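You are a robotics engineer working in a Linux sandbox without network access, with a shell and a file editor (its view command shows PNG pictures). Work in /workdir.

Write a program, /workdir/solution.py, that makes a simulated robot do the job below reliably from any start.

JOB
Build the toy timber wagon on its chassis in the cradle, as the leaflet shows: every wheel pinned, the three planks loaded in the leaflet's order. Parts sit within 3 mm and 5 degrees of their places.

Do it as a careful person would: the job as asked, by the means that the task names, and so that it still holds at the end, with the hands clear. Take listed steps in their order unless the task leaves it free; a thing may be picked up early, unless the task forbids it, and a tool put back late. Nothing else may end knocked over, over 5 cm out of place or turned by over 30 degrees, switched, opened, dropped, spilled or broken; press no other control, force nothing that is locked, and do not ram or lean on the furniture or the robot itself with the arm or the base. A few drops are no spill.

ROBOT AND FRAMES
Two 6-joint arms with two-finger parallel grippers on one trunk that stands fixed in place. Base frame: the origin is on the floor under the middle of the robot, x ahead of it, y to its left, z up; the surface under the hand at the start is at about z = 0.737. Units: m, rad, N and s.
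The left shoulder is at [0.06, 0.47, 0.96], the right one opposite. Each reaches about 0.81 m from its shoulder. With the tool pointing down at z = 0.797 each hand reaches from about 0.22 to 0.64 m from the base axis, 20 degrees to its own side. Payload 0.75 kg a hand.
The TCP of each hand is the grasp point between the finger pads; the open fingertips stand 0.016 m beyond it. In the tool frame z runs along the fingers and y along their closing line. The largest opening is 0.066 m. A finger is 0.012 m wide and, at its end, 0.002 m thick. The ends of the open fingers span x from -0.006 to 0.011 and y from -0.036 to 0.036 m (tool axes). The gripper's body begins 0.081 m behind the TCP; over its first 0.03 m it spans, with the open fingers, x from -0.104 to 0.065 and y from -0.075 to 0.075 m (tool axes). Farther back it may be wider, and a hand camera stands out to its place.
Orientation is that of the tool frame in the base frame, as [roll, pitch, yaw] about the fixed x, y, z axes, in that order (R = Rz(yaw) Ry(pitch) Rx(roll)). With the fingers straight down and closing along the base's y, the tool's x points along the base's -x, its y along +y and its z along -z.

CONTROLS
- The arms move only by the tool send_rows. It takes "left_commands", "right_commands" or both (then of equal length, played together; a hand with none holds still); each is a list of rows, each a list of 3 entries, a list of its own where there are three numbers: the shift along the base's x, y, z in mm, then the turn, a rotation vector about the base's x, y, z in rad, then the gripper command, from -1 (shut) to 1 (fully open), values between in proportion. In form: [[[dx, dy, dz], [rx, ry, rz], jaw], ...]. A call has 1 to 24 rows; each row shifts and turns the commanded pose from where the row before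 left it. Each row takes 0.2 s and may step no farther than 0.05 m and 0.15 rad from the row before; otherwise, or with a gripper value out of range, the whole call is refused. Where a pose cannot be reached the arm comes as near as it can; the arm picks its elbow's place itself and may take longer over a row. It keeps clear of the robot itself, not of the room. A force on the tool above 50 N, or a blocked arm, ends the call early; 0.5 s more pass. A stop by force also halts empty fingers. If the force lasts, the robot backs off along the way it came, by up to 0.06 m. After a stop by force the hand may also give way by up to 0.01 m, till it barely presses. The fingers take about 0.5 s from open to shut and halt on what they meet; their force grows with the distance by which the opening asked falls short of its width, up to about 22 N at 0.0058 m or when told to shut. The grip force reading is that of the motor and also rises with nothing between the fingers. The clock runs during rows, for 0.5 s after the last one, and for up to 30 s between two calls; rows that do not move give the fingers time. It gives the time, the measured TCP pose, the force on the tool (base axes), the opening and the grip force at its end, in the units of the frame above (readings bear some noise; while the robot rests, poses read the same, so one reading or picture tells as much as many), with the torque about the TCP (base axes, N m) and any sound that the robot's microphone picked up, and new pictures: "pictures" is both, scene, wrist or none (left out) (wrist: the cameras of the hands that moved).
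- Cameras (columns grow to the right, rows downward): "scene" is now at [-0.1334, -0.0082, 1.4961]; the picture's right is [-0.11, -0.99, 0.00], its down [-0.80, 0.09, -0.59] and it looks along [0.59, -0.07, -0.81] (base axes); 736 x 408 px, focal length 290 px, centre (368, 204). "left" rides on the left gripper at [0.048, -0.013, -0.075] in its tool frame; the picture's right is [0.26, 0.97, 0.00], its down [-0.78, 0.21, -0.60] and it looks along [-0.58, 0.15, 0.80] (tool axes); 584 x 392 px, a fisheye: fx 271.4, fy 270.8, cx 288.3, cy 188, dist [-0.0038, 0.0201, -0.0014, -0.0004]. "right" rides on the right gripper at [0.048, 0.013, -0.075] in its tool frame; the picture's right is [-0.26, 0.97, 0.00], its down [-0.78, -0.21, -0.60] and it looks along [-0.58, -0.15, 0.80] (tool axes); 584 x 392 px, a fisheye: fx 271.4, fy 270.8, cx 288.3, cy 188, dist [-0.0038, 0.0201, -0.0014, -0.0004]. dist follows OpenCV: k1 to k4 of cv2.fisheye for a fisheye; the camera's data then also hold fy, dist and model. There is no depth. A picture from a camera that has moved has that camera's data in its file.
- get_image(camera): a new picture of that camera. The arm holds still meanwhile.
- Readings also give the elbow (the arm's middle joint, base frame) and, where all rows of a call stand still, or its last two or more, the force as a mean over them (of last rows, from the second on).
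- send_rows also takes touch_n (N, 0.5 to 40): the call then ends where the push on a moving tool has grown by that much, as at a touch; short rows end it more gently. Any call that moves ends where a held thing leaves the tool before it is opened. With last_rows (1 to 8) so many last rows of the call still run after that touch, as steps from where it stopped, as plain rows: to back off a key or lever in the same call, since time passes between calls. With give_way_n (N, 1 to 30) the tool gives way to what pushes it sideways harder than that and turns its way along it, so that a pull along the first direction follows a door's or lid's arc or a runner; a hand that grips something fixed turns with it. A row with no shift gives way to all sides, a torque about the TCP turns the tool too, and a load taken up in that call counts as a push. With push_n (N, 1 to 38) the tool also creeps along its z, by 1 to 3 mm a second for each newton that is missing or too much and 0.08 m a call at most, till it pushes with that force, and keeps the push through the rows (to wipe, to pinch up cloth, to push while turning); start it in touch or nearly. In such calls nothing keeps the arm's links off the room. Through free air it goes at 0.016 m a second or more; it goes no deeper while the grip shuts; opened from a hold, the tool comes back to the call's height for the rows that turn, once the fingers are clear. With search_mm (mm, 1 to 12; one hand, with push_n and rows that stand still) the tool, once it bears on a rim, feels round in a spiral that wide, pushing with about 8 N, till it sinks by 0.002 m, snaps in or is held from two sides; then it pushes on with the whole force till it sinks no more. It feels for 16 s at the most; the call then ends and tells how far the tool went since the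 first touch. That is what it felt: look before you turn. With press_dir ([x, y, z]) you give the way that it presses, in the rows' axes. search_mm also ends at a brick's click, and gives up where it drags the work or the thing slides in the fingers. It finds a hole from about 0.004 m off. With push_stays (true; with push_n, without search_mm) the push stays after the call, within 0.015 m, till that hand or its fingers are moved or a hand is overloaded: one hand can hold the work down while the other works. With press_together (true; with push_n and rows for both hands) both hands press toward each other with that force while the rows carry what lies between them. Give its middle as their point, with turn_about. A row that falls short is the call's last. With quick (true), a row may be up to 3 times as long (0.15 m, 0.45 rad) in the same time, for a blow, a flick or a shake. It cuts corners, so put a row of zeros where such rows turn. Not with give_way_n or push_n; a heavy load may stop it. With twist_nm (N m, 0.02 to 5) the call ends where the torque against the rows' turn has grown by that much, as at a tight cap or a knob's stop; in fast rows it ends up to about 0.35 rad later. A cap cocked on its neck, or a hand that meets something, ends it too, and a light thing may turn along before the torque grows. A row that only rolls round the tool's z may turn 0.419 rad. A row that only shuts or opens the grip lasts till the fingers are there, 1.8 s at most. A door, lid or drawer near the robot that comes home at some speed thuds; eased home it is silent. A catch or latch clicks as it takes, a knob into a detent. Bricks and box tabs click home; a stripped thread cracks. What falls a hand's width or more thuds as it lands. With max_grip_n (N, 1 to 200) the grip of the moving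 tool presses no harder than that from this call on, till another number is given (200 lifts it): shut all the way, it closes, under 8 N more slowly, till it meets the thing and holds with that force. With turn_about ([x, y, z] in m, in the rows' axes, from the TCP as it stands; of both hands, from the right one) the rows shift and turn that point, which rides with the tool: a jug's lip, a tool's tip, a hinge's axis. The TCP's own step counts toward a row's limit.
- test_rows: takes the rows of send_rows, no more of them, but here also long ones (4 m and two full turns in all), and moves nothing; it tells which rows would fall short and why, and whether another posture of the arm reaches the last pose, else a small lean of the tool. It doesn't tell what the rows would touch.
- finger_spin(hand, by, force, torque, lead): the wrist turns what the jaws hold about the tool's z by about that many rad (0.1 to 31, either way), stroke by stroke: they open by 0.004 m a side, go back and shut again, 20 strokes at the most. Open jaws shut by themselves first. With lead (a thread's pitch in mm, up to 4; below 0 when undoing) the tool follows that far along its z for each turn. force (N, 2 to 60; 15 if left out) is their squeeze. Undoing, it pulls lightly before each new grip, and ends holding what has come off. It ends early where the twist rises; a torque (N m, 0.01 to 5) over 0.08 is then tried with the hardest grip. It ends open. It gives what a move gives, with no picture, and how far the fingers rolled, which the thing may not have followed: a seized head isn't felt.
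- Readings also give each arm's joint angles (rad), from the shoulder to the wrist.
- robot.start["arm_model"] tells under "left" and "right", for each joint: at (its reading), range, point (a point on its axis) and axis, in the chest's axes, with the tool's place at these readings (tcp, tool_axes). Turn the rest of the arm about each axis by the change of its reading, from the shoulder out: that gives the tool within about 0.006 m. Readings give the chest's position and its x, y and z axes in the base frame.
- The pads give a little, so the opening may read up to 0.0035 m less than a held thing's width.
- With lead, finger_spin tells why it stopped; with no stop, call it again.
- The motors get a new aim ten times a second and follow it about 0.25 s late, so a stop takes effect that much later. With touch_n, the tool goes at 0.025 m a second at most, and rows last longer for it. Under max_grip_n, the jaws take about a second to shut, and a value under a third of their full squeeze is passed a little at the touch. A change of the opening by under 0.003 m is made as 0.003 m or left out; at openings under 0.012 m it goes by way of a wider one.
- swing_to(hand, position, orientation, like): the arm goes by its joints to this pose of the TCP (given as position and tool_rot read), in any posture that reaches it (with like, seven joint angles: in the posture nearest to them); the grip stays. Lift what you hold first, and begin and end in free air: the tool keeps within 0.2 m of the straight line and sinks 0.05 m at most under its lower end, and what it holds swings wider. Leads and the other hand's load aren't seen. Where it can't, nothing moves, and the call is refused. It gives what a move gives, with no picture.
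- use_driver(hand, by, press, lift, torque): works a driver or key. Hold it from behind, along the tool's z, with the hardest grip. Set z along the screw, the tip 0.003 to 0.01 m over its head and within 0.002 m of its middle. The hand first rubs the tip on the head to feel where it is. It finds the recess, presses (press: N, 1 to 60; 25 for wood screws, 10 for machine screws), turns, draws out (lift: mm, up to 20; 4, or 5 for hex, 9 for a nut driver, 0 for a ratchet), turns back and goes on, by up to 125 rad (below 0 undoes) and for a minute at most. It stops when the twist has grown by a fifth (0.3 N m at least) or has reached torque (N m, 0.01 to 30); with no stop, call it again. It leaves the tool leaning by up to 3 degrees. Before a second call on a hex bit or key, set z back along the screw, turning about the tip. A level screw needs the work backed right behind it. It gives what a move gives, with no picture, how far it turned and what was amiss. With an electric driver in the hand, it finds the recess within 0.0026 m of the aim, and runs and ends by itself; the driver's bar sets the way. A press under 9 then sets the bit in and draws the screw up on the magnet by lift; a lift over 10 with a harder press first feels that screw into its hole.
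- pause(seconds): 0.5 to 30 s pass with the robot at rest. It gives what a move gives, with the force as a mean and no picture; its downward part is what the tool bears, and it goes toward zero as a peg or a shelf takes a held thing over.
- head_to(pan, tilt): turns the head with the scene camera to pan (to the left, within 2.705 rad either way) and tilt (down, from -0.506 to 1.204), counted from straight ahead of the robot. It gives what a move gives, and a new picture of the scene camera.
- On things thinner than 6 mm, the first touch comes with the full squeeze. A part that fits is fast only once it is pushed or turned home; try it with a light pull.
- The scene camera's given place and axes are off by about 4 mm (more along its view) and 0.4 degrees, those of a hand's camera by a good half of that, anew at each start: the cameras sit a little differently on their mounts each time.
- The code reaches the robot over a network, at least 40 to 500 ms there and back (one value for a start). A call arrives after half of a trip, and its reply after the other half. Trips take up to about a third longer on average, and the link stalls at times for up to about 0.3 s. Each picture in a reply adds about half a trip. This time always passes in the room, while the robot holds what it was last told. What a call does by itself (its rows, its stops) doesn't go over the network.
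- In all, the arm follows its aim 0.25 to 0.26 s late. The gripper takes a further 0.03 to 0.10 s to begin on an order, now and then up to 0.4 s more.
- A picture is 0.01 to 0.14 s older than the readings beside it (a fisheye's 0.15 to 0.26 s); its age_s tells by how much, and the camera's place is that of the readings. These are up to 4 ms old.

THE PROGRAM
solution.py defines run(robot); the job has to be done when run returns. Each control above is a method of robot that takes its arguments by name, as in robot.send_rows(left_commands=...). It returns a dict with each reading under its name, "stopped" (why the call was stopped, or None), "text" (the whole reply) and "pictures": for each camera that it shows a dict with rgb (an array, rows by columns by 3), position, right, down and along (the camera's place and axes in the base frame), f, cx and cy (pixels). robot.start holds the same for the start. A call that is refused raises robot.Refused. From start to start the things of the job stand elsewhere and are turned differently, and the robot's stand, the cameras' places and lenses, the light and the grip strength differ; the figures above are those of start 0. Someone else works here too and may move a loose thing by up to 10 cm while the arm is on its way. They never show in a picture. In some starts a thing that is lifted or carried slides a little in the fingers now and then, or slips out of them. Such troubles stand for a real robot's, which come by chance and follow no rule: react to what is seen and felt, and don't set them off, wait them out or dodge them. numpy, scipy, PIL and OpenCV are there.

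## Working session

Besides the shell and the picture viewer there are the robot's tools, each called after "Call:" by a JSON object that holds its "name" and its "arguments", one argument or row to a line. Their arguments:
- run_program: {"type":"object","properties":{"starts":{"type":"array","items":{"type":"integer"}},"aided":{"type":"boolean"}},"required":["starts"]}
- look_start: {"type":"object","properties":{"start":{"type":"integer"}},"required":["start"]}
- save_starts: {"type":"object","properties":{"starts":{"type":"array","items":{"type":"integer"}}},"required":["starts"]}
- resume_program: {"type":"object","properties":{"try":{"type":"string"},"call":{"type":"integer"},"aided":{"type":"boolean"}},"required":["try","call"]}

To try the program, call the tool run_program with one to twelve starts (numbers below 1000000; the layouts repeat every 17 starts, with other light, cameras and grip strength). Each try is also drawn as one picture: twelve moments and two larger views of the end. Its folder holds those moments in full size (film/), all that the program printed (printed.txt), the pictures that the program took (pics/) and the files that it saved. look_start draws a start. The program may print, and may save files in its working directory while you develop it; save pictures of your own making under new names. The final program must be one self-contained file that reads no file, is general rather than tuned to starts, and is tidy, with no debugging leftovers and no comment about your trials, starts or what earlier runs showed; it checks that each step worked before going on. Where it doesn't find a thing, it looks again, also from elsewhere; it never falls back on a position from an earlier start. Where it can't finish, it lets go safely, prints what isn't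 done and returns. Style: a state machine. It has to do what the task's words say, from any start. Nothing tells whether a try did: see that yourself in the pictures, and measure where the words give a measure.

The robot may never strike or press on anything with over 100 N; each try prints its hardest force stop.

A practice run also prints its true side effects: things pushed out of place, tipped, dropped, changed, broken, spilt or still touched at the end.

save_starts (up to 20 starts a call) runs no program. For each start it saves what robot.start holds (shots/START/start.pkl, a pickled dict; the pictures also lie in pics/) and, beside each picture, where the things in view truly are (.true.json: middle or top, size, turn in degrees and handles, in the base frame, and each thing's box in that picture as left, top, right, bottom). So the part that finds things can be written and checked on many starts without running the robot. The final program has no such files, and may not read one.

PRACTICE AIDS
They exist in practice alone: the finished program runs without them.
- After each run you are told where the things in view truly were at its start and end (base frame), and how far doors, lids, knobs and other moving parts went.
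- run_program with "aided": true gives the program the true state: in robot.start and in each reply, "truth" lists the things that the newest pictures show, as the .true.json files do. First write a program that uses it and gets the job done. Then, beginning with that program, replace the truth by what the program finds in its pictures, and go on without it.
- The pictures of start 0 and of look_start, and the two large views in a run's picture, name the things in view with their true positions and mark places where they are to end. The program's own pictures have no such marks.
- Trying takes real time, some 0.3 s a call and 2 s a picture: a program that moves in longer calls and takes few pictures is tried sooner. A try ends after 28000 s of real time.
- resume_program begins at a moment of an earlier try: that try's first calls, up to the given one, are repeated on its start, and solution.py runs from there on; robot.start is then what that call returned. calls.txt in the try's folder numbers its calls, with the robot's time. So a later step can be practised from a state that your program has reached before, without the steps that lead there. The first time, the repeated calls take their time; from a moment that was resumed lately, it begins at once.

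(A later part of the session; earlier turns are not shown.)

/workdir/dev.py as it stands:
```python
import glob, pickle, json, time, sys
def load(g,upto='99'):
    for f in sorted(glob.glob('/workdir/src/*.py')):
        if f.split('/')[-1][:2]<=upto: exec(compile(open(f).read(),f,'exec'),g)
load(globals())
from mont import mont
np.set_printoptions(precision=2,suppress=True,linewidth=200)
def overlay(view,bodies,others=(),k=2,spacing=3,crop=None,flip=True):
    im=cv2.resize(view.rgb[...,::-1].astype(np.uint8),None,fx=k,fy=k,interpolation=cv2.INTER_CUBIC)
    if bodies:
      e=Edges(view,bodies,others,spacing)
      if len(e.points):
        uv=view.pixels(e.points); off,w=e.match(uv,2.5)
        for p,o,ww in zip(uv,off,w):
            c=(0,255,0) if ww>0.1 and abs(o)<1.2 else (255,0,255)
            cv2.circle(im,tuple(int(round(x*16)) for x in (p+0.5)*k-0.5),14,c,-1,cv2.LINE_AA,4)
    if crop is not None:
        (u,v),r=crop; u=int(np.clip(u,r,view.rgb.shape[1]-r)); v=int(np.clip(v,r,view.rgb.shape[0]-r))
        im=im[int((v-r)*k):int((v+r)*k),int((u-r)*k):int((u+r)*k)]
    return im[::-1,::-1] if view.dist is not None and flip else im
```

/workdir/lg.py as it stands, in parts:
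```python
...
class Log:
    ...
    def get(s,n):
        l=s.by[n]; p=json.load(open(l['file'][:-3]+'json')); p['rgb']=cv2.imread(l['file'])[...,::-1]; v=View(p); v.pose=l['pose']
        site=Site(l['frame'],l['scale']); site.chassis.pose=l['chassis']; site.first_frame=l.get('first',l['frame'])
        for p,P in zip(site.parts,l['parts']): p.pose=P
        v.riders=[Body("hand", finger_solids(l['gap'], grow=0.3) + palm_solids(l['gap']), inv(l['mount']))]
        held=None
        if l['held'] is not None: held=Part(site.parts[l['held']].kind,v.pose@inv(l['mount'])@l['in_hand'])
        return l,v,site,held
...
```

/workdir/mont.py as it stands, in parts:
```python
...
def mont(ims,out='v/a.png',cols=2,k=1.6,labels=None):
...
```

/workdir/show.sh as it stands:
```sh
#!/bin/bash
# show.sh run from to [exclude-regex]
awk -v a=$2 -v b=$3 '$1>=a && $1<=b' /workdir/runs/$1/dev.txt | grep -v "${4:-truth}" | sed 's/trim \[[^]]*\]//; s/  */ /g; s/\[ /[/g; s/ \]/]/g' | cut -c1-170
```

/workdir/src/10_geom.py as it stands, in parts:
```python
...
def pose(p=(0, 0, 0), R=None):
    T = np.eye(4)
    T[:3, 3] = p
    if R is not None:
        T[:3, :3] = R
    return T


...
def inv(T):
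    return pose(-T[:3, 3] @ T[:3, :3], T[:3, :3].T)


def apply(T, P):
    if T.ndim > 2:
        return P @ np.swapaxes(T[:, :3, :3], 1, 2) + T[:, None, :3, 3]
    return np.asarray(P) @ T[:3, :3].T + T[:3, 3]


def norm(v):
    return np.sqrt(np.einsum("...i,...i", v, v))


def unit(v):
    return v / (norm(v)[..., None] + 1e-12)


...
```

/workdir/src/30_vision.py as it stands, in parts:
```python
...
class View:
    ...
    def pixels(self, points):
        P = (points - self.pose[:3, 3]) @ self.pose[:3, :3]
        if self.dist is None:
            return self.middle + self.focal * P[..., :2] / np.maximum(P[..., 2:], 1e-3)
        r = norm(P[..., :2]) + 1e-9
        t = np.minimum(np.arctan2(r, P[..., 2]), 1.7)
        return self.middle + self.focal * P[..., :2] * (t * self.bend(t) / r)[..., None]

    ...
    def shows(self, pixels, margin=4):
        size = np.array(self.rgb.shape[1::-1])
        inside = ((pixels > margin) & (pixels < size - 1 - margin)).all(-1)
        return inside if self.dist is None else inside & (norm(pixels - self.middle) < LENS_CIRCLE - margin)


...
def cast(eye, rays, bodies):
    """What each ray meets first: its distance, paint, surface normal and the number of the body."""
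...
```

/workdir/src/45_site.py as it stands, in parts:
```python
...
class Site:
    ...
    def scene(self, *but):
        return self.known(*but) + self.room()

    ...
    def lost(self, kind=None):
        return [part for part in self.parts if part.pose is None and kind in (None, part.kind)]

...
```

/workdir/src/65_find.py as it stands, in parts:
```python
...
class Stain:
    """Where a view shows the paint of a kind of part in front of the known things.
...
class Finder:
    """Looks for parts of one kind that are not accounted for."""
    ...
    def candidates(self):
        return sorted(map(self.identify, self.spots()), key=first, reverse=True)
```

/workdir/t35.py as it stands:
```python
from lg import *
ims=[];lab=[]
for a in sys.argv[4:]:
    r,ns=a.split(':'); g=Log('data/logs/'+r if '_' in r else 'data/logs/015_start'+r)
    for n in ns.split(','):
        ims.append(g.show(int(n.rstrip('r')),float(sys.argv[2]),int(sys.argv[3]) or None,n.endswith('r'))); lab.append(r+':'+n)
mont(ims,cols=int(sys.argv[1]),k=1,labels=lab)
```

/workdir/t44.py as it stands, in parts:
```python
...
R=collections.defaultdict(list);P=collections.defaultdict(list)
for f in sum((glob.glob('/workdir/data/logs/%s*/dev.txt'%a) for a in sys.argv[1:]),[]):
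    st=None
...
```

```bash
cd /workdir && ./show.sh 018_start53 505 560 ' mv ' | grep -v 'look_at' | head -30; ./show.sh 018_start51 480 500 ' mv '; ./show.sh 018_start55 421 450 ' mv '; ./show.sh 018_start57 205 240 ' mv ' | cut -c1-130
```

```text
505 sight 0.94/149 0.87/33 fix [-2. -0.3 -0.4] d [0. -0.3 0.] [0.2 0.2 0.] rel [32. 1.2 32.8] F [-1.5 -1.4 0.5] true-seen [-1.1 -2.4 1.2] tilt 0
507 sight 0.93/169 0.85/27 fix [-2. -0.5 -0.5] d [-0. 0.1 -0.] [-0.1 0.5 -0.] rel [18.7 0.2 18.9] F [1.6 -0. 0.4] true-seen [-1.1 -2.8 1.2] tilt 0
511 watch 0.95/184 0.76/28 0.88/32 0.88/32 fix [-2. -0.3 -0.4] inhand [-1.2 0.3 -1.3 -0.2 -0.6 0.1] gap 8.0 F [2.8 1.1 -1.4]
511 == carry clock 1114 cpu 118 board [-35.6 -129.8 0.1]
515 ## SETBACK INJECT drop stake
515 == recover clock 1120 cpu 118 board [-35.6 -129.8 0.1]
517 == choose clock 1124 cpu 118 board [-35.6 -129.8 0.1]
517 == search clock 1124 cpu 118 board [-35.6 -129.8 0.1]
521 ident stake 1 0.51 [39.1 -322.9 24.2] tilt 124 true-seen [-83.5 1.6 30.4] tilt 0
531 ident stake 1 0.43 [-28.2 -364.2 25.3] tilt 139 true-seen [-16.2 42.8 29.4] tilt 0
552 ident stake 1 0.43 [-115.8 531.1 -6.7] tilt 89 true-seen [207.2 -507.7 105.4] tilt 0
556 ident stake 1 0.65 [-112.5 590.9 59.4] tilt 0 true-seen [203.9 -567.4 39.2] tilt 0
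556 ident stake 1 0.57 [-98.5 646.5 19.2] tilt 0 true-seen [189.9 -623.1 79.5] tilt 0
556 ident stake 1 0.45 [-92. 673.1 -6.7] tilt 90 true-seen [183.4 -649.7 105.3] tilt 0
556 ident stake 1 0.77 [-122.7 549.3 115.8] tilt 0 true-seen [214.1 -525.9 -17.2] tilt 0
560 ident stake 2 0.68 [-121. 562. 90.4] tilt 90 true-seen [213.1 -538.5 8.3] tilt 0
560 == choose clock 1224 cpu 135 board [-37.1 -129.8 0.1]
560 == review clock 1224 cpu 136 board [-37.1 -129.8 0.1]
560 == pick clock 1224 cpu 136 board [-37.1 -129.8 0.1]
560 stake [-67.1 -325.1 39.2] -> rear right stake right cost 1.21 grip 3 risk 0 open 23 toolz [2.1 -6.7 -7.1]
481 ## SETBACK INJECT drop stake
481 == recover clock 1000 cpu 112 board [-121.5 90.8 -0.4]
483 == choose clock 1004 cpu 112 board [-121.5 90.8 -0.4]
483 == search clock 1004 cpu 112 board [-121.5 90.8 -0.4]
485 look_at [-69.9 -326.1 0.] 0.83/418
487 look_at [-130. -325. -0.] 0.85/671
489 look_at [60. -325. 0.] 0.85/262
491 look_at [-130. -455. -0.] 0.81/99
493 look_at [-130. -195. -0.] 0.90/1048
495 look_at [60. -455. 0.] 0.89/220
497 look_at [60. -195. 0.] 0.91/479
421 seat front left linchpin 1 0.93/69 0.3 [0.6 0.2 -0.3 -0.7 1.8 0.] True true-seen [-1.2 -0.6 -0.9] tilt 4
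421 == choose clock 945 cpu 100 board [-44.9 97.7 0.2]
421 == review clock 945 cpu 100 board [-44.9 97.7 0.2]
421 == pick clock 945 cpu 100 board [-44.9 97.7 0.2]
421 bolster [-170.5 19.6 10.2] -> rear bolster right cost 1.77 grip 16 risk 0 open 35 toolz [-0.7 4.9 -8.7]
427 sight 0.99/320 1.00/236 fix [0.4 -1.4 0.8] d [0.2 0. 0.2] [-0.1 -0.1 -0.] rel [16.8 0.1 31.1] F [-0.6 -2.4 1.9] true-seen [-1.7 -0.3 -1.6] tilt 0
429 sight 0.93/223 1.00/237 fix [0.1 -1.4 0.9] d [0.2 -0.9 -0.1] [0.3 0.5 -0.3] rel [6.2 -1.4 14.4] F [-0.8 -2.1 1.5] true-seen [-2. -0.8 -1.2] tilt 0
433 watch 0.91/169 0.99/176 0.99/178 0.99/178 fix [0.4 -1.4 0.7] inhand [0. -0.3 -0.5 -0.3 -0.2 -0.5] gap 21.1 F [1.4 1. -2.1]
433 == carry clock 970 cpu 101 board [-44.9 97.7 0.2]
435 !! ['heard: thud'] {'stopped': None, 'heard': 'thud'}
437 ## SETBACK INJECT drop bolster
437 == recover clock 977 cpu 101 board [-44.9 97.7 0.2]
439 == choose clock 980 cpu 101 board [-44.9 97.7 0.2]
439 == search clock 980 cpu 101 board [-44.9 97.7 0.2]
444 look_at [-183.6 4.3 0.] 0.92/995
446 look_at [-130. 65. 0.] 0.93/1268
448 look_at [-130. -65. -0.] 0.87/847
450 look_at [-130. 195. 0.] 0.94/871
206 == choose clock 467 cpu 56 board [-48.6 -2. -0.1]
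206 == search clock 467 cpu 56 board [-48.6 -2. -0.1]
208 look_at [6.1 -197.1 0.] 0.86/721
208 ident large wheel 1 0.54 [2.9 -227.6 30.4] tilt 0 true-seen [7.3 -1. -5.2] tilt 167
210 look_at [2.9 -227.6 30.4] 0.79/573
212 look_at [2.9 -227.6 30.4] 0.80/480
212 ident large wheel 2 0.87 [4.3 -228.2 24.9] tilt 166 true-seen [5.9 -0.5 0.3] tilt 167
212 == choose clock 477 cpu 59 board [-48.6 -2. -0.1]
212 == review clock 477 cpu 60 board [-48.6 -2. -0.1]
212 == pick clock 477 cpu 60 board [-48.6 -2. -0.1]
212 large wheel [0. 197.7 36.6] -> rear right wheel left cost 2.71 grip 0 risk 0 open 27 toolz [-0.3 -0.1 -10.]
215 sight 0.96/408 0.86/154 fix [-0.3 0.9 -0.] d [0.4 -0. 0.1] [0.2 -0. 0.2] rel [-2.2 -1.7 33.] F [-2.2 1.9 -0.2] true-seen [5.4 
217 sight 0.96/382 0.92/160 fix [-0.4 1. -0.1] d [0.1 -0. -0.] [-0. 0.1 -0.6] rel [0.2 0.6 16.4] F [-1.6 1.3 0.7] true-seen [5.4 -
221 watch 0.94/336 0.84/115 0.92/125 0.93/126 fix [-0.3 0.6 0.1] inhand [0.1 0.2 -0.5 -0.4 0.3 0.2] gap 12.7 F [0. 0.1 -2.1]
221 == carry clock 496 cpu 61 board [-48.6 -2. -0.1]
225 watch 0.56/227 0.92/119 0.95/125 0.95/124 fix [-0.5 1.6 1.2] inhand [0.1 0.2 -0.5 -0.4 0.3 0.2] gap 12.7 F [-3.2 -0.6 11.3]
225 off [-15.2 33.1 22.1 -0.8 -0.8 1.2] depth 44.9 0.28/67
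225 == insert clock 507 cpu 61 board [-48.6 -2. -0.1]
225 ## SETBACK the left arm cannot go straight there
225 == recover clock 507 cpu 61 board [-48.6 -2. -0.1]
225 ## SETBACK the left arm cannot go straight there
225 == recover clock 507 cpu 61 board [-48.6 -2. -0.1]
225 == lay_down clock 507 cpu 61 board [-48.6 -2. -0.1]
232 == choose clock 526 cpu 61 board [-48.6 -2. -0.1]
232 == search clock 526 cpu 61 board [-48.6 -2. -0.1]
234 look_at [-121.5 125. 0.] 0.94/1353
234 ident large wheel 1 0.91 [-121.6 123.6 36.6] tilt 90 true-seen [5.5 -0.3 0.6] tilt 90
236 look_at [-121.6 123.6 36.6] 0.93/1363
238 look_at [-121.6 123.6 36.6] 0.94/1208
238 ident large wheel 2 0.87 [-121.8 123.8 37.1] tilt 89 true-seen [5.6 -0.5 0.2] tilt 90
238 == choose clock 535 cpu 64 board [-48.6 -2. -0.1]
238 == review clock 535 cpu 65 board [-48.6 -2. -0.1]
238 == pick clock 535 cpu 65 board [-48.6 -2. -0.1]
238 large wheel [-121.8 123.8 37.1] -> rear right wheel right cost 1.20 grip 0 risk 0 open 27 toolz [0. 6.2 -7.9]
```

```bash
cd /workdir && ./show.sh 018_start57 221 226 'xxx' | cut -c1-130; grep -n -A3 '^22[2-4]' runs/018_start57/calls.txt | cut -c1-200 | head; python3 t35.py 3 0.8 0 018_start57:225 018_start53:556r,519r 018_start51:485r 018_start55:444r,446r
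```

```text
221 watch 0.94/336 0.84/115 0.92/125 0.93/126 fix [-0.3 0.6 0.1] inhand [0.1 0.2 -0.5 -0.4 0.3 0.2] gap 12.7 F [0. 0.1 -2.1]
221 == carry clock 496 cpu 61 board [-48.6 -2. -0.1]
223 mv 36 miss [-0.2 1.3 -10.2] F [0.8 -2.3 -0.7]
224 mv 4 miss [-0.7 -2.4 11.8] F [-3.2 -0.6 11.3]
225 watch 0.56/227 0.92/119 0.95/125 0.95/124 fix [-0.5 1.6 1.2] inhand [0.1 0.2 -0.5 -0.4 0.3 0.2] gap 12.7 F [-3.2 -0.6 11.3]
225 off [-15.2 33.1 22.1 -0.8 -0.8 1.2] depth 44.9 0.28/67
225 == insert clock 507 cpu 61 board [-48.6 -2. -0.1]
225 ## SETBACK the left arm cannot go straight there
225 == recover clock 507 cpu 61 board [-48.6 -2. -0.1]
225 ## SETBACK the left arm cannot go straight there
225 == recover clock 507 cpu 61 board [-48.6 -2. -0.1]
225 == lay_down clock 507 cpu 61 board [-48.6 -2. -0.1]
222:222 501.8 s send_rows
223:223 506.0 s send_rows
224:224 507.6 s send_rows
225-225 507.6 s get_image
226-226 512.8 s send_rows
227-227 517.1 s send_rows
```

View /workdir/v/a.png

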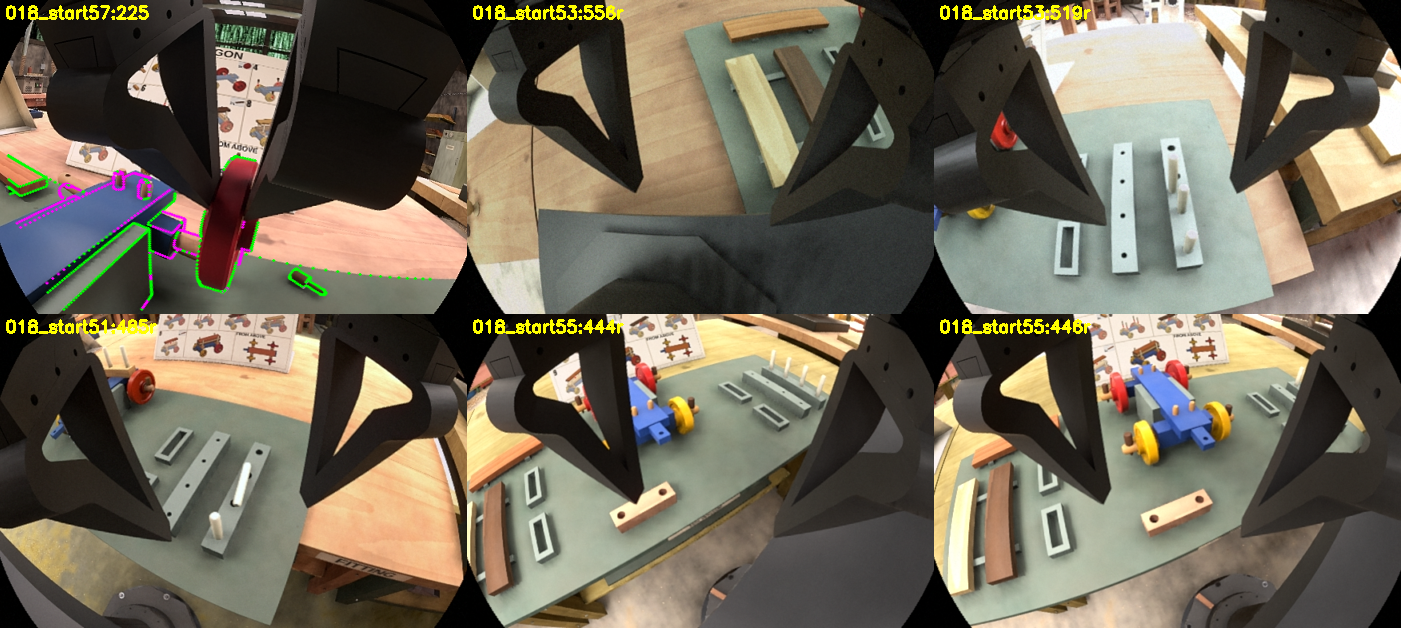

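```bash
cd /workdir && cat lg.py t30.py fd.py mb.py | cut -c1-260; cat src/30_vision.py
```

```text
from dev import *
class Log:
    def __init__(s,d):
        s.d=d if '/' in d else 'runs/'+d; s.L=pickle.load(open(s.d+'/log.pkl','rb'))
        for h in ('left','right'):
            F=sorted(glob.glob(f'{s.d}/pics/*_{h}.png'),key=lambda f:int(f.split('/')[-1].split('_')[0])); own=[l for l in s.L if l['side']==h]
            for l,f in zip(own,F[1:]): l['file']=f
        s.by={l['n']:l for l in s.L}
    def get(s,n):
        l=s.by[n]; p=json.load(open(l['file'][:-3]+'json')); p['rgb']=cv2.imread(l['file'])[...,::-1]; v=View(p); v.pose=l['pose']
        site=Site(l['frame'],l['scale']); site.chassis.pose=l['chassis']; site.first_frame=l.get('first',l['frame'])
        for p,P in zip(site.parts,l['parts']): p.pose=P
        v.riders=[Body("hand", finger_solids(l['gap'], grow=0.3) + palm_solids(l['gap']), inv(l['mount']))]
        held=None
        if l['held'] is not None: held=Part(site.parts[l['held']].kind,v.pose@inv(l['mount'])@l['in_hand'])
        return l,v,site,held
    def show(s,n,k=2,r=None,raw=False,at=None):
        l,v,site,held=s.get(n); c=v.pixels(apply(v.pose@inv(l['mount']),FINGERTIP+5*Z) if at is None else np.array(at,float))
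        return overlay(v,[] if raw else site.known()+([held] if held else []),site.room(),k=k,crop=r and (c,r))
if __name__=='__main__':
    # lg.py run cols k radius n...   (n with r suffix = raw)
    g=Log(sys.argv[1]); N=sys.argv[5:]
    mont([g.show(int(n.rstrip('r')),float(sys.argv[3]),int(sys.argv[4]) or None,n.endswith('r')) for n in N],cols=int(sys.argv[2]),k=1,labels=N)
from lg import *
ims=[]
for a in sys.argv[1:]:
    r,k,n=a.split(':'); g=Log('data/logs/'+r if not r.startswith('r') else r[1:])
    l,v,site,held=g.get(int(n)); kind=site.parts[int(k)].kind
    st=Stain(v,site.scene(*site.loose(kind)),kind)
    ims+= [v.rgb[::-1,::-1,::-1].astype(np.uint8), cv2.cvtColor(np.uint8(st.like*200+st.telling*55)[::-1,::-1],cv2.COLOR_GRAY2BGR)]
mont(ims,cols=4,k=0.66)
from sv import *
import lg
def data(d):
    if d.startswith('data/sv'):
        D,site,V,T=survey_of(d); return site,V,T
    g=lg.Log(d); L=g.L[:12]; site=g.get(g.L[12]['n'])[2]; site.seats,site.parts=kit(site.scale); V=[]; T=[]
    for l in L:
        v=g.get(l['n'])[1]; v.pose=pose(v.pose[:3,3]*site.scale/l['scale'],v.pose[:3,:3]); V.append(v)
        for t in l['truth'] or []:
            if 'centre' not in t: continue
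            t['p']=apply(inv(site.frame),np.array(t['centre'])*1000)
            if not any(u['name']==t['name'] and norm(u['p']-t['p'])<5 for u in T): T.append(t)
    return site,V,T
if __name__=='__main__':
  for d in sys.argv[1:]:
    site,V,T=data(d); s=site.scale; print(d)
    for kind in (site.parts[7].kind,site.parts[-1].kind):
        t0=time.time(); F=Finder(site,kind,V); C=F.candidates(); tr=[t for t in T if kind.name in t['name']]; K=[]
        for q,P in C:
            if all(norm((P-Q)[:3,3])>12 for _,Q in K): K.append((q,P))
        for i,(q,P) in enumerate(K[:len(tr)+1]):
            c=apply(P,(0,0,-10*s*(kind.name=='linchpin'))); u=min(tr,key=lambda t:norm(t['p']-c))
            if q>0: print('   ',kind.name[:3],'%.2f'%q,c.round(0),'tilt %d/%d'%(angle(P[:3,2],Z),u['tilt']),'err',(c-u['p']).round(0) if norm(c-u['p'])<20 else 'FALSE')
        for p,(q,P) in zip([p for p in site.parts if p.kind is kind],K): p.pose=P
        print('      %d spots %.1fs'%(len(C),time.time()-t0))
# mask benchmark: recall on loose parts / false blobs
from lg import *
import collections
runs=sorted(glob.glob('data/logs/01[34]*'))
def cases():
    for d in runs:
        g=Log(d); L=[l for l in g.L if 'file' in l]
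        L=L[12:60:6]+L[60:150:18]
        for l in L: yield d,g,l['n']
if __name__=='__main__':
    R=collections.defaultdict(list); FP=collections.defaultdict(list); names=sys.argv[1:]
    for d,g,n in cases():
        l,v,site,held=g.get(n)
        if held: continue
        rows,cols=v.tint.shape[:2]; px=np.moveaxis(np.mgrid[0:rows:2,0:cols:2][::-1],0,-1)+0.5
        sc=site.scene(); own=cast(v.pose[:3,3],v.rays(px.reshape(-1,2)),sc+v.hand)[3].reshape(px.shape[:2]).repeat(2,0).repeat(2,1)
        for kind in dict.fromkeys(p.kind for p in site.parts):
            if names and not any(w in kind.name for w in names): continue
            parts=site.loose(kind); st=Stain(v,site.scene(*parts),kind)
            for p in parts:
                m=cv2.erode(np.uint8(own==sc.index(p)),np.ones((3,3)))*st.telling>0
                if m.sum()>60: R[kind.name].append((st.like[m].mean(),d[-11:],n))
            if not site.lost(kind):
                f=[s for s in st.blobs(kind) if all(norm(s-p.pose[:3,3])>kind.half.max()+15 for p in parts)]
                FP[kind.name].append((len(f),d[-11:],n))
    for k in R:
        r=np.array([x[0] for x in R[k]]); print('%-14s n=%3d recall mean %.2f p10 %.2f p25 %.2f  false/pic %.2f'%(k,len(r),r.mean(),*np.percentile(r,(10,25)),np.mean([x[0] for x in FP[k]])),[(x[1][-8:],x[2]) for x in sorted(R[k])[:3]],[(x[1][-8:],x[2]) for x i


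# ---------------------------------------------------------------- fitting models to pictures

class View:
    """A picture, its lens and the pose of its camera in the work frame."""

    def __init__(self, picture):
        self.rgb = np.array(picture["rgb"], np.uint8)
        self.focal = np.array([picture["f"], picture.get("fy", picture["f"])])
        self.middle = np.array([picture["cx"], picture["cy"]]) - 0.5
        self.dist = picture["dist"] if picture.get("model") == "fisheye" else None
        axes = np.array([picture["right"], picture["down"], picture["along"]]).T
        self.told = pose(np.array(picture["position"]) * 1000, Rotation.from_matrix(axes).as_matrix())
        self.pose = self.told
        self.riders = []
        self.tint, self.blurs = tint_of(np.float32(self.rgb)), {}

    @property
    def hand(self):
        """The bodies that ride with the camera, in the work frame."""
        return [body.moved(self.pose @ body.pose) for body in self.riders]

    def soft(self, sigma):
        if sigma not in self.blurs:
            self.blurs = {sigma: cv2.GaussianBlur(self.tint, (0, 0), sigma)}
        return self.blurs[sigma]

    def bend(self, t):
        k, s = self.dist, t * t
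        return 1 + s * (k[0] + s * (k[1] + s * (k[2] + s * k[3])))

    def pixels(self, points):
        P = (points - self.pose[:3, 3]) @ self.pose[:3, :3]
        if self.dist is None:
            return self.middle + self.focal * P[..., :2] / np.maximum(P[..., 2:], 1e-3)
        r = norm(P[..., :2]) + 1e-9
        t = np.minimum(np.arctan2(r, P[..., 2]), 1.7)
        return self.middle + self.focal * P[..., :2] * (t * self.bend(t) / r)[..., None]

    def rays(self, pixels):
        xy = (pixels - self.middle) / self.focal
        r = norm(xy)[..., None] + 1e-9
        t = np.arctan(r) if self.dist is None else r / self.bend(r / self.bend(r / self.bend(r)))
        return np.concatenate([xy / r * np.sin(t), np.cos(t)], -1) @ self.pose[:3, :3].T

    def on_level(self, pixels, z):
        rays = self.rays(pixels)
        return self.pose[:3, 3] + rays * ((z - self.pose[2, 3]) / np.minimum(rays[..., 2], -1e-3))[..., None]

    def shows(self, pixels, margin=4):
        size = np.array(self.rgb.shape[1::-1])
        inside = ((pixels > margin) & (pixels < size - 1 - margin)).all(-1)
        return inside if self.dist is None else inside & (norm(pixels - self.middle) < LENS_CIRCLE - margin)


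def sample(image, pixels):
    grid = np.asarray(pixels, np.float32)
    if not grid.size:
        return np.zeros(grid.shape[:-1] + image.shape[2:], np.float32)
    if grid.ndim == 2:
        return sample(image, grid[None])[0]
    return np.float32(cv2.remap(image, grid, None, cv2.INTER_LINEAR, borderMode=cv2.BORDER_REPLICATE))


def cast(eye, rays, bodies):
    """What each ray meets first: its distance, paint, surface normal and the number of the body."""
    depth, normal = np.full(len(rays), np.inf), np.zeros((len(rays), 3))
    paint, owner = np.full(len(rays), PAINT["room"]), np.full(len(rays), -1)
    for number, body in enumerate(bodies):
        start, local = apply(inv(body.pose), eye), rays @ body.pose[:3, :3]
        for solid in body.solids:
            to = solid.centre - start
            graze = to @ to - solid.radius ** 2
            near = np.flatnonzero(local @ to > (np.sqrt(graze) if graze > 0 else -np.inf))
            if len(near):
                t, n = solid.hit(start, local[near])
                first = t < depth[near]
                i = near[first]
                depth[i], normal[i] = t[first], n[first] @ body.pose[:3, :3].T
                paint[i], owner[i] = PAINT[solid.paint], number
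    return depth, paint, normal, owner


class Edges:
    """Points on the edges of some bodies that a view should show, with the step in colour at each.

    How bright an upright face is depends on the light, so the step is foreseen for two lightings.
    """

    def __init__(self, view, bodies, others, spacing=4.0):
        eye, self.view = view.pose[:3, 3], view
        points, tangents = [], []
        for body in bodies:
            start = apply(inv(body.pose), eye)
            for solid in body.solids:
                step = spacing * max(norm(solid.centre - start), solid.radius) / view.focal[0]
                P, D = map(np.concatenate, zip(*solid.outline(start, step)))
                points.append(apply(body.pose, P))
                tangents.append(D @ body.pose[:3, :3].T)
        P, D = np.vstack(points), np.vstack(tangents)
        keep = view.shows(view.pixels(P))
        P, D = P[keep], D[keep]
        uv, far = view.pixels(P), norm(P - eye)
        across = unit(view.pixels(P + 0.05 * D) - uv)[:, ::-1] * (1, -1)
        rays = view.rays((uv + np.array([-0.6, 0.6, -2.5, 2.5])[:, None, None] * across).reshape(-1, 2))
        found = cast(eye, np.vstack([rays, unit(P - eye)]), list(bodies) + list(others) + view.hand)
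        depth, paint, normal, owner = (a.reshape(5, len(P), *a.shape[1:]) for a in found)
        crease = paint[0] == paint[1]
        step = TINTS[paint[1]] - TINTS[paint[0]]
        step[:, 0] += 0.5 * (np.maximum(normal[1, :, 2], 0) - np.maximum(normal[0, :, 2], 0))
        mine = (owner[:2] >= 0) & (owner[:2] < len(bodies))
        keep = mine.any(0) & (depth[4] > far - 1.5) & (paint[:4] != PAINT["robot"]).all(0)
        keep &= ~crease | ((abs(step[:, 0]) > 0.2) & ((normal[0] * normal[1]).sum(1) < 0.5))
        keep &= (paint[:2] != PAINT["room"]).all(0) & ((paint[0] == paint[2]) | (paint[1] == paint[3]))
        trust = np.clip(norm(step * TINT_WEIGHT) / 0.35, 0.3, 1) * np.where(crease, 0.7, 1)
        self.points, self.across, self.trust = P[keep], across[keep], trust[keep]
        self.zoom, self.outward = view.focal[0] / far[keep], (1.0 * mine[0] - mine[1])[keep]
        doubt = np.where(crease, 0.25, 0.5) * (1 - np.clip(normal[:2, :, 2].min(0), 0, 1))
        steps = (step + np.multiply.outer((-doubt, doubt), X))[:, keep] * TINT_WEIGHT
        self.probes = np.float32(unit(steps) * TINT_WEIGHT / np.clip(norm(steps), 0.2, 0.7)[..., None])

    def slopes(self, frame):
        """How the points move in the picture under a small twist of the frame that carries them, and under a swell."""
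        uv = self.view.pixels(self.points)
        axes, arm = frame[:3, :3].T, self.points - frame[:3, 3]
        moves = [(a, 1e-2) for a in axes] + [(np.cross(a, arm), 1e-4) for a in axes]
        swell = self.across * (self.zoom * self.outward)[:, None]
        return uv, np.stack([(self.view.pixels(self.points + m * e) - uv) / e for m, e in moves] + [swell], -1)

    def agreement(self, uv, width, pick=slice(None)):
        """How well the expected steps show at these sets of pixels, from 0 to 1."""
        image, reach = self.view.soft(max(0.5 * width, 0.7)), width * self.across[pick]
        step = sample(image, uv + reach) - sample(image, uv - reach)
        fit = np.maximum(*[np.einsum("...ni,ni->...n", step, probe[pick]) for probe in self.probes])
        return np.clip(fit, -0.3, 0.8) @ self.trust[pick] / (0.8 * self.trust[pick].sum())

    def match(self, uv, reach):
        """The distance across each edge to the step in the picture that fits it, and a weight for it."""
        t = np.arange(-reach - 2, reach + 2.01, 0.5)
        line = uv[:, None] + t[:, None] * self.across[:, None]
        beside = self.across[:, None, ::-1] * (1, -1)
        rgb, tint = (sum(sample(im, line + k * beside) for k in (-1, 0, 1)) / 3
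                     for im in (self.view.rgb, self.view.tint))
        slope = norm(rgb[:, 4:] + rgb[:, 3:-1] - rgb[:, 1:-3] - rgb[:, :-4])
        fit = np.einsum("nti,kni->knt", tint[:, 6:] - tint[:, :-6], self.probes).max(0)
        before, here, after, t = slope[:, :-2], slope[:, 1:-1], slope[:, 2:], t[3:-3]
        sharp = 0.25 * np.clip((here - 20) / 40, 0, 1) * (fit > -0.03)
        merit = np.clip(fit + sharp, 0, 0.9) * (here >= before) * (here > after) * (here > 9)
        i, j = np.arange(len(uv)), (merit * np.exp(-0.7 * (t / reach) ** 2)).argmax(1)
        bow = np.minimum(before[i, j] - 2 * here[i, j] + after[i, j], -1e-6)
        offset = t[j] + np.clip(0.25 * (before[i, j] - after[i, j]) / bow, -0.25, 0.25)
        return offset, self.trust * np.clip((merit[i, j] - 0.08) / 0.2, 0, 1)


class Fit:
    """Moves a group of bodies rigidly until their edges lie on those in the views.

    The spread says how far the group may be off (mm and degrees) along and about the axes of the frame, and the
    swell how much thicker or thinner the light may make it look. The result is the motion, the share of the edges
    that were found, and for each axis the share of those that tell the place along it.
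    """

    def __init__(self, views, bodies, others, frame, spread, spacing=4.0, swell=0.001):
        self.views, self.bodies, self.others, self.frame, self.spacing = views, bodies, others, frame, spacing
        self.spread = np.r_[spread, swell] * (1, 1, 1, DEG, DEG, DEG, 1)
        self.twist, self.support = np.zeros(7), np.zeros(3)
        self.found = self.count = self.missing = self.score = 0.0

    @property
    def motion(self):
        return self.frame @ from_twist(self.twist[:6]) @ inv(self.frame)

    def edges(self, spacing):
        motion = self.motion
        sets = [Edges(v, [b.moved(motion @ b.pose) for b in self.bodies], self.others, spacing) for v in self.views]
        pivot = pose(apply(self.frame, self.twist[:3]), self.frame[:3, :3])
        return [(e, *e.slopes(pivot)) for e in sets if len(e.points) > 5]

    def advance(self, d):
        self.twist = np.r_[self.twist[:3] + d[:3], rotvec(rot(d[3:6]) @ rot(self.twist[3:6])), self.twist[6] + d[6]]

    def search(self, tries=500):
        """Finds the rough place by drawing twists, ever closer around the best ones."""
        sets, mean, cov = self.edges(1.5 * self.spacing), np.zeros(7), np.diag(self.spread ** 2)
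        if not sets:
            return self
        picks = [RNG.permutation(len(uv))[:260] for _, uv, _ in sets]
        for _ in range(10):
            blur = np.sqrt(np.median(np.einsum("nij,jk,nik->n", sets[0][2], cov, sets[0][2])))
            width = min((1.5, 2.5, 4.0, 7.0), key=lambda w: abs(np.log(w / (0.45 * blur + 0.1))))
            d = RNG.multivariate_normal(mean, cov, tries)
            d[0] = mean
            score = np.mean([e.agreement(uv[i] + np.moveaxis(J[i] @ d.T, 2, 0), width, i)
                             for (e, uv, J), i in zip(sets, picks)], 0)
            best = d[np.argsort(0.004 * (((d + self.twist) / self.spread) ** 2).sum(1) - score)[:tries // 25]]
            mean = best[:len(best) // 2].mean(0)
            cov = 0.85 * (best - mean).T @ (best - mean) / len(best) + 0.15 * cov
            if blur < 2:
                break
        self.advance(mean)
        return self

    def refine(self, reaches=(5, 2.5)):
        """Least squares on the distances between the model's edges and the picture's."""
        for reach in reaches:
            sets, d = self.edges(self.spacing), np.zeros(7)
            if not sets:
                self.found = self.count = self.missing = 0
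                return self
            A = np.vstack([np.einsum("ni,nij->nj", e.across, J) for e, _, J in sets])
            for band in (reach, 0.6 * reach):
                offset, weight = map(np.concatenate, zip(*[e.match(uv + J @ d, reach) for e, uv, J in sets]))
                offset += A @ d
                for _ in range(5):
                    w = weight / (1 + ((offset - A @ d) / (0.6 * band)) ** 2) ** 2
                    H = (A.T * w) @ A + np.diag(self.spread ** -2)
                    d = np.linalg.solve(H, (A.T * w) @ offset - self.twist / self.spread ** 2)
            trust, zoom = map(np.concatenate, zip(*[(e.trust, e.zoom) for e, _, _ in sets]))
            good = (abs(offset - A @ d) < np.maximum(1.2, 0.6 * zoom)) * weight
            self.count, self.missing, self.found = good.sum(), (trust - good).sum(), good.sum() / trust.sum()
            self.support = (good @ A[:, :3] ** 2 + 3) / (trust @ A[:, :3] ** 2 + 3)
            self.score = np.mean([e.agreement(uv + J @ d, 1.5) for e, uv, J in sets])
            self.advance(d)
        return self
```

```bash
cd /workdir && cat > t46.py <<'E'
from lg import *
ims=[]
for a in sys.argv[1:]:
    r,k,n=a.split(':'); g=Log('data/logs/'+r)
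    l,v,site,held=g.get(int(n)); kind=next(p.kind for p in site.parts if k in p.name)
    st=Stain(v,site.scene(),kind)
    ims+= [v.rgb[::-1,::-1,::-1].astype(np.uint8), cv2.cvtColor(np.uint8(st.like*200+st.telling*55)[::-1,::-1],cv2.COLOR_GRAY2BGR)]
mont(ims,cols=4,k=0.66)
E
cat > sb.py <<'E'
# search benchmark: pictures taken while a part was lost. sb.py glob [kind]
from lg import *
import re,collections
def cases(pat):
    for d in sorted(glob.glob('data/logs/'+pat)):
        if not os.path.exists(d+'/log.pkl'): continue
        g=Log(d); st=None; k=0
        for line in open(d+'/dev.txt'):
            w=line.split()
            if len(w)>2 and w[1]=='==': st=w[2]; k=0
            if st=='search' and len(w)>1 and w[1]=='look_at' and int(w[0]) in g.by and 'file' in g.by[int(w[0])]: k+=1; yield d,g,int(w[0]),k
if __name__=='__main__':
  import os
  R=collections.defaultdict(list); seen=collections.Counter()
  for d,g,n,k in cases(sys.argv[1]):
    l,v,site,held=g.get(n)
    for kind in dict.fromkeys(p.kind for p in site.lost()):
        if len(sys.argv)>2 and sys.argv[2] not in kind.name: continue
        seen[d,kind.name]+=1
        if seen[d,kind.name]>24: continue
        cen=lambda P:apply(P,(0,0,-10*site.scale*(kind.name=='linchpin')))
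        T=[apply(inv(site.frame),np.array(t['centre'])*1000) for t in l['truth'] or [] if 'centre' in t and all(w in t['name'] for w in kind.name.split())]
        T=[t for t in T if t[2]>-30 and all(norm(t-cen(p.pose))>9 for p in site.parts if p.kind is kind and p.pose is not None)]
        T=[t for t in T if v.shows(v.pixels(t),15) and norm(t-v.pose[:3,3])<380 and cast(v.pose[:3,3],unit(t-v.pose[:3,3])[None],site.scene()+v.hand)[0][0]>norm(t-v.pose[:3,3])-6]
        C=[(q,cen(P)) for q,P in Finder(site,kind,[v]).candidates()]
        for t in T: R[d[-11:],kind.name].append('%d:%.2f'%(n,max([q for q,c in C if norm(c-t)<14],default=0)))
        for q,c in C:
            if q>.45 and all(norm(c-t)>14 for t in T): R[d[-11:],kind.name+' FALSE'].append('%d:%.2f%s'%(n,q,str(c.round().astype(int).tolist()).replace(' ','')))
  for k in sorted(R): print(*k,*R[k][:12])
E
sed -i 's/^import re,collections/import re,collections,os/' sb.py
python3 t46.py 018_start53:stake:519 018_start51:stake:485 018_start53:stake:521 018_start53:stake:556; time python3 sb.py '018*'
```

```text
018_start51 linchpin 226:0.76 228:0.85 230:0.81
018_start51 stake 485:0.00 487:0.00 489:0.00 491:0.00 493:0.00 495:0.00 505:0.00 508:0.00 533:0.00 535:0.00 537:0.00 539:0.00
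018_start51 stake FALSE 501:0.76[-39,-321,27] 501:0.64[-42,-314,31]
018_start52 linchpin 99:0.89 101:0.89
018_start52 linchpin FALSE 79:0.49[-181,51,1] 79:0.47[-183,-184,5] 84:0.61[-184,-28,1] 86:0.53[-183,-38,1] 97:0.75[-58,-471,-6]
018_start52 small wheel 193:0.78 195:0.80 197:0.81
018_start52 stake 532:0.64 534:0.00 536:0.00 539:0.64 541:0.64 543:0.48 545:0.00 547:0.43 550:0.46 553:0.00 555:0.00 557:0.49
018_start52 stake FALSE 534:0.63[1,-269,24] 545:0.46[-4,-277,37] 553:0.60[-2,-279,30] 555:0.48[-4,-274,47] 567:0.55[-2,-277,32]
018_start53 bolster 417:0.89 422:0.91 426:0.93
018_start53 large wheel 202:0.65 204:0.83 206:0.80
018_start53 linchpin 80:0.87 82:0.88
018_start53 linchpin FALSE 76:0.83[-156,-297,5] 76:0.55[-180,-74,1] 82:0.47[-177,-325,-6]
018_start53 stake 519:0.00 521:0.00 527:0.19 531:0.00 537:0.00
018_start53 stake FALSE 556:0.68[-123,548,116] 556:0.57[-99,646,19] 556:0.49[-102,633,65] 558:0.71[-144,470,117] 560:0.45[-139,451,-7] 611:0.49[-141,489,91] 611:0.47[-131,624,91] 613:0.62[-148,458,116] 615:0.56[-151,421,19] 615:0.54[-79,671,-6] 617:0.66[-124,549,90] 617:0.65[-124,547,19]
018_start54 bolster 365:0.87 367:0.92 369:0.91
018_start54 small wheel 130:0.81 132:0.79 134:0.64
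018_start55 linchpin 391:0.86 393:0.89 395:0.89
018_start55 linchpin FALSE 391:0.48[-15,-30,54]
018_start55 small wheel 118:0.57 120:0.84 122:0.83 166:0.86 168:0.82 170:0.58
018_start56 bolster 400:0.83 402:0.94 404:0.88 447:0.74 449:0.93 451:0.90
018_start56 large wheel 203:0.82 205:0.40 207:0.00
018_start56 linchpin 60:0.60 62:0.85 64:0.71
018_start56 linchpin FALSE 54:0.49[-190,-55,6] 64:0.45[-182,-283,1]
018_start56 stake 510:0.00 512:0.73 514:0.69 517:0.00
018_start56 stake FALSE 510:0.60[33,-307,5] 517:0.49[32,-309,5]
018_start57 large wheel 208:0.54 210:0.43 212:0.86 234:0.91 236:0.90 238:0.83 268:0.88 270:0.80 272:0.60
018_start58 small wheel 165:0.81 167:0.85 169:0.85
018_start58 stake 451:0.58 453:0.00 453:0.78 456:0.43 458:0.00 460:0.00 460:0.79 462:0.00 462:0.00 464:0.00 464:0.43 466:0.00
018_start58 stake FALSE 458:0.58[3,-364,30]
real	2m38.504s
user	3m50.429s
sys	0m4.984s
```

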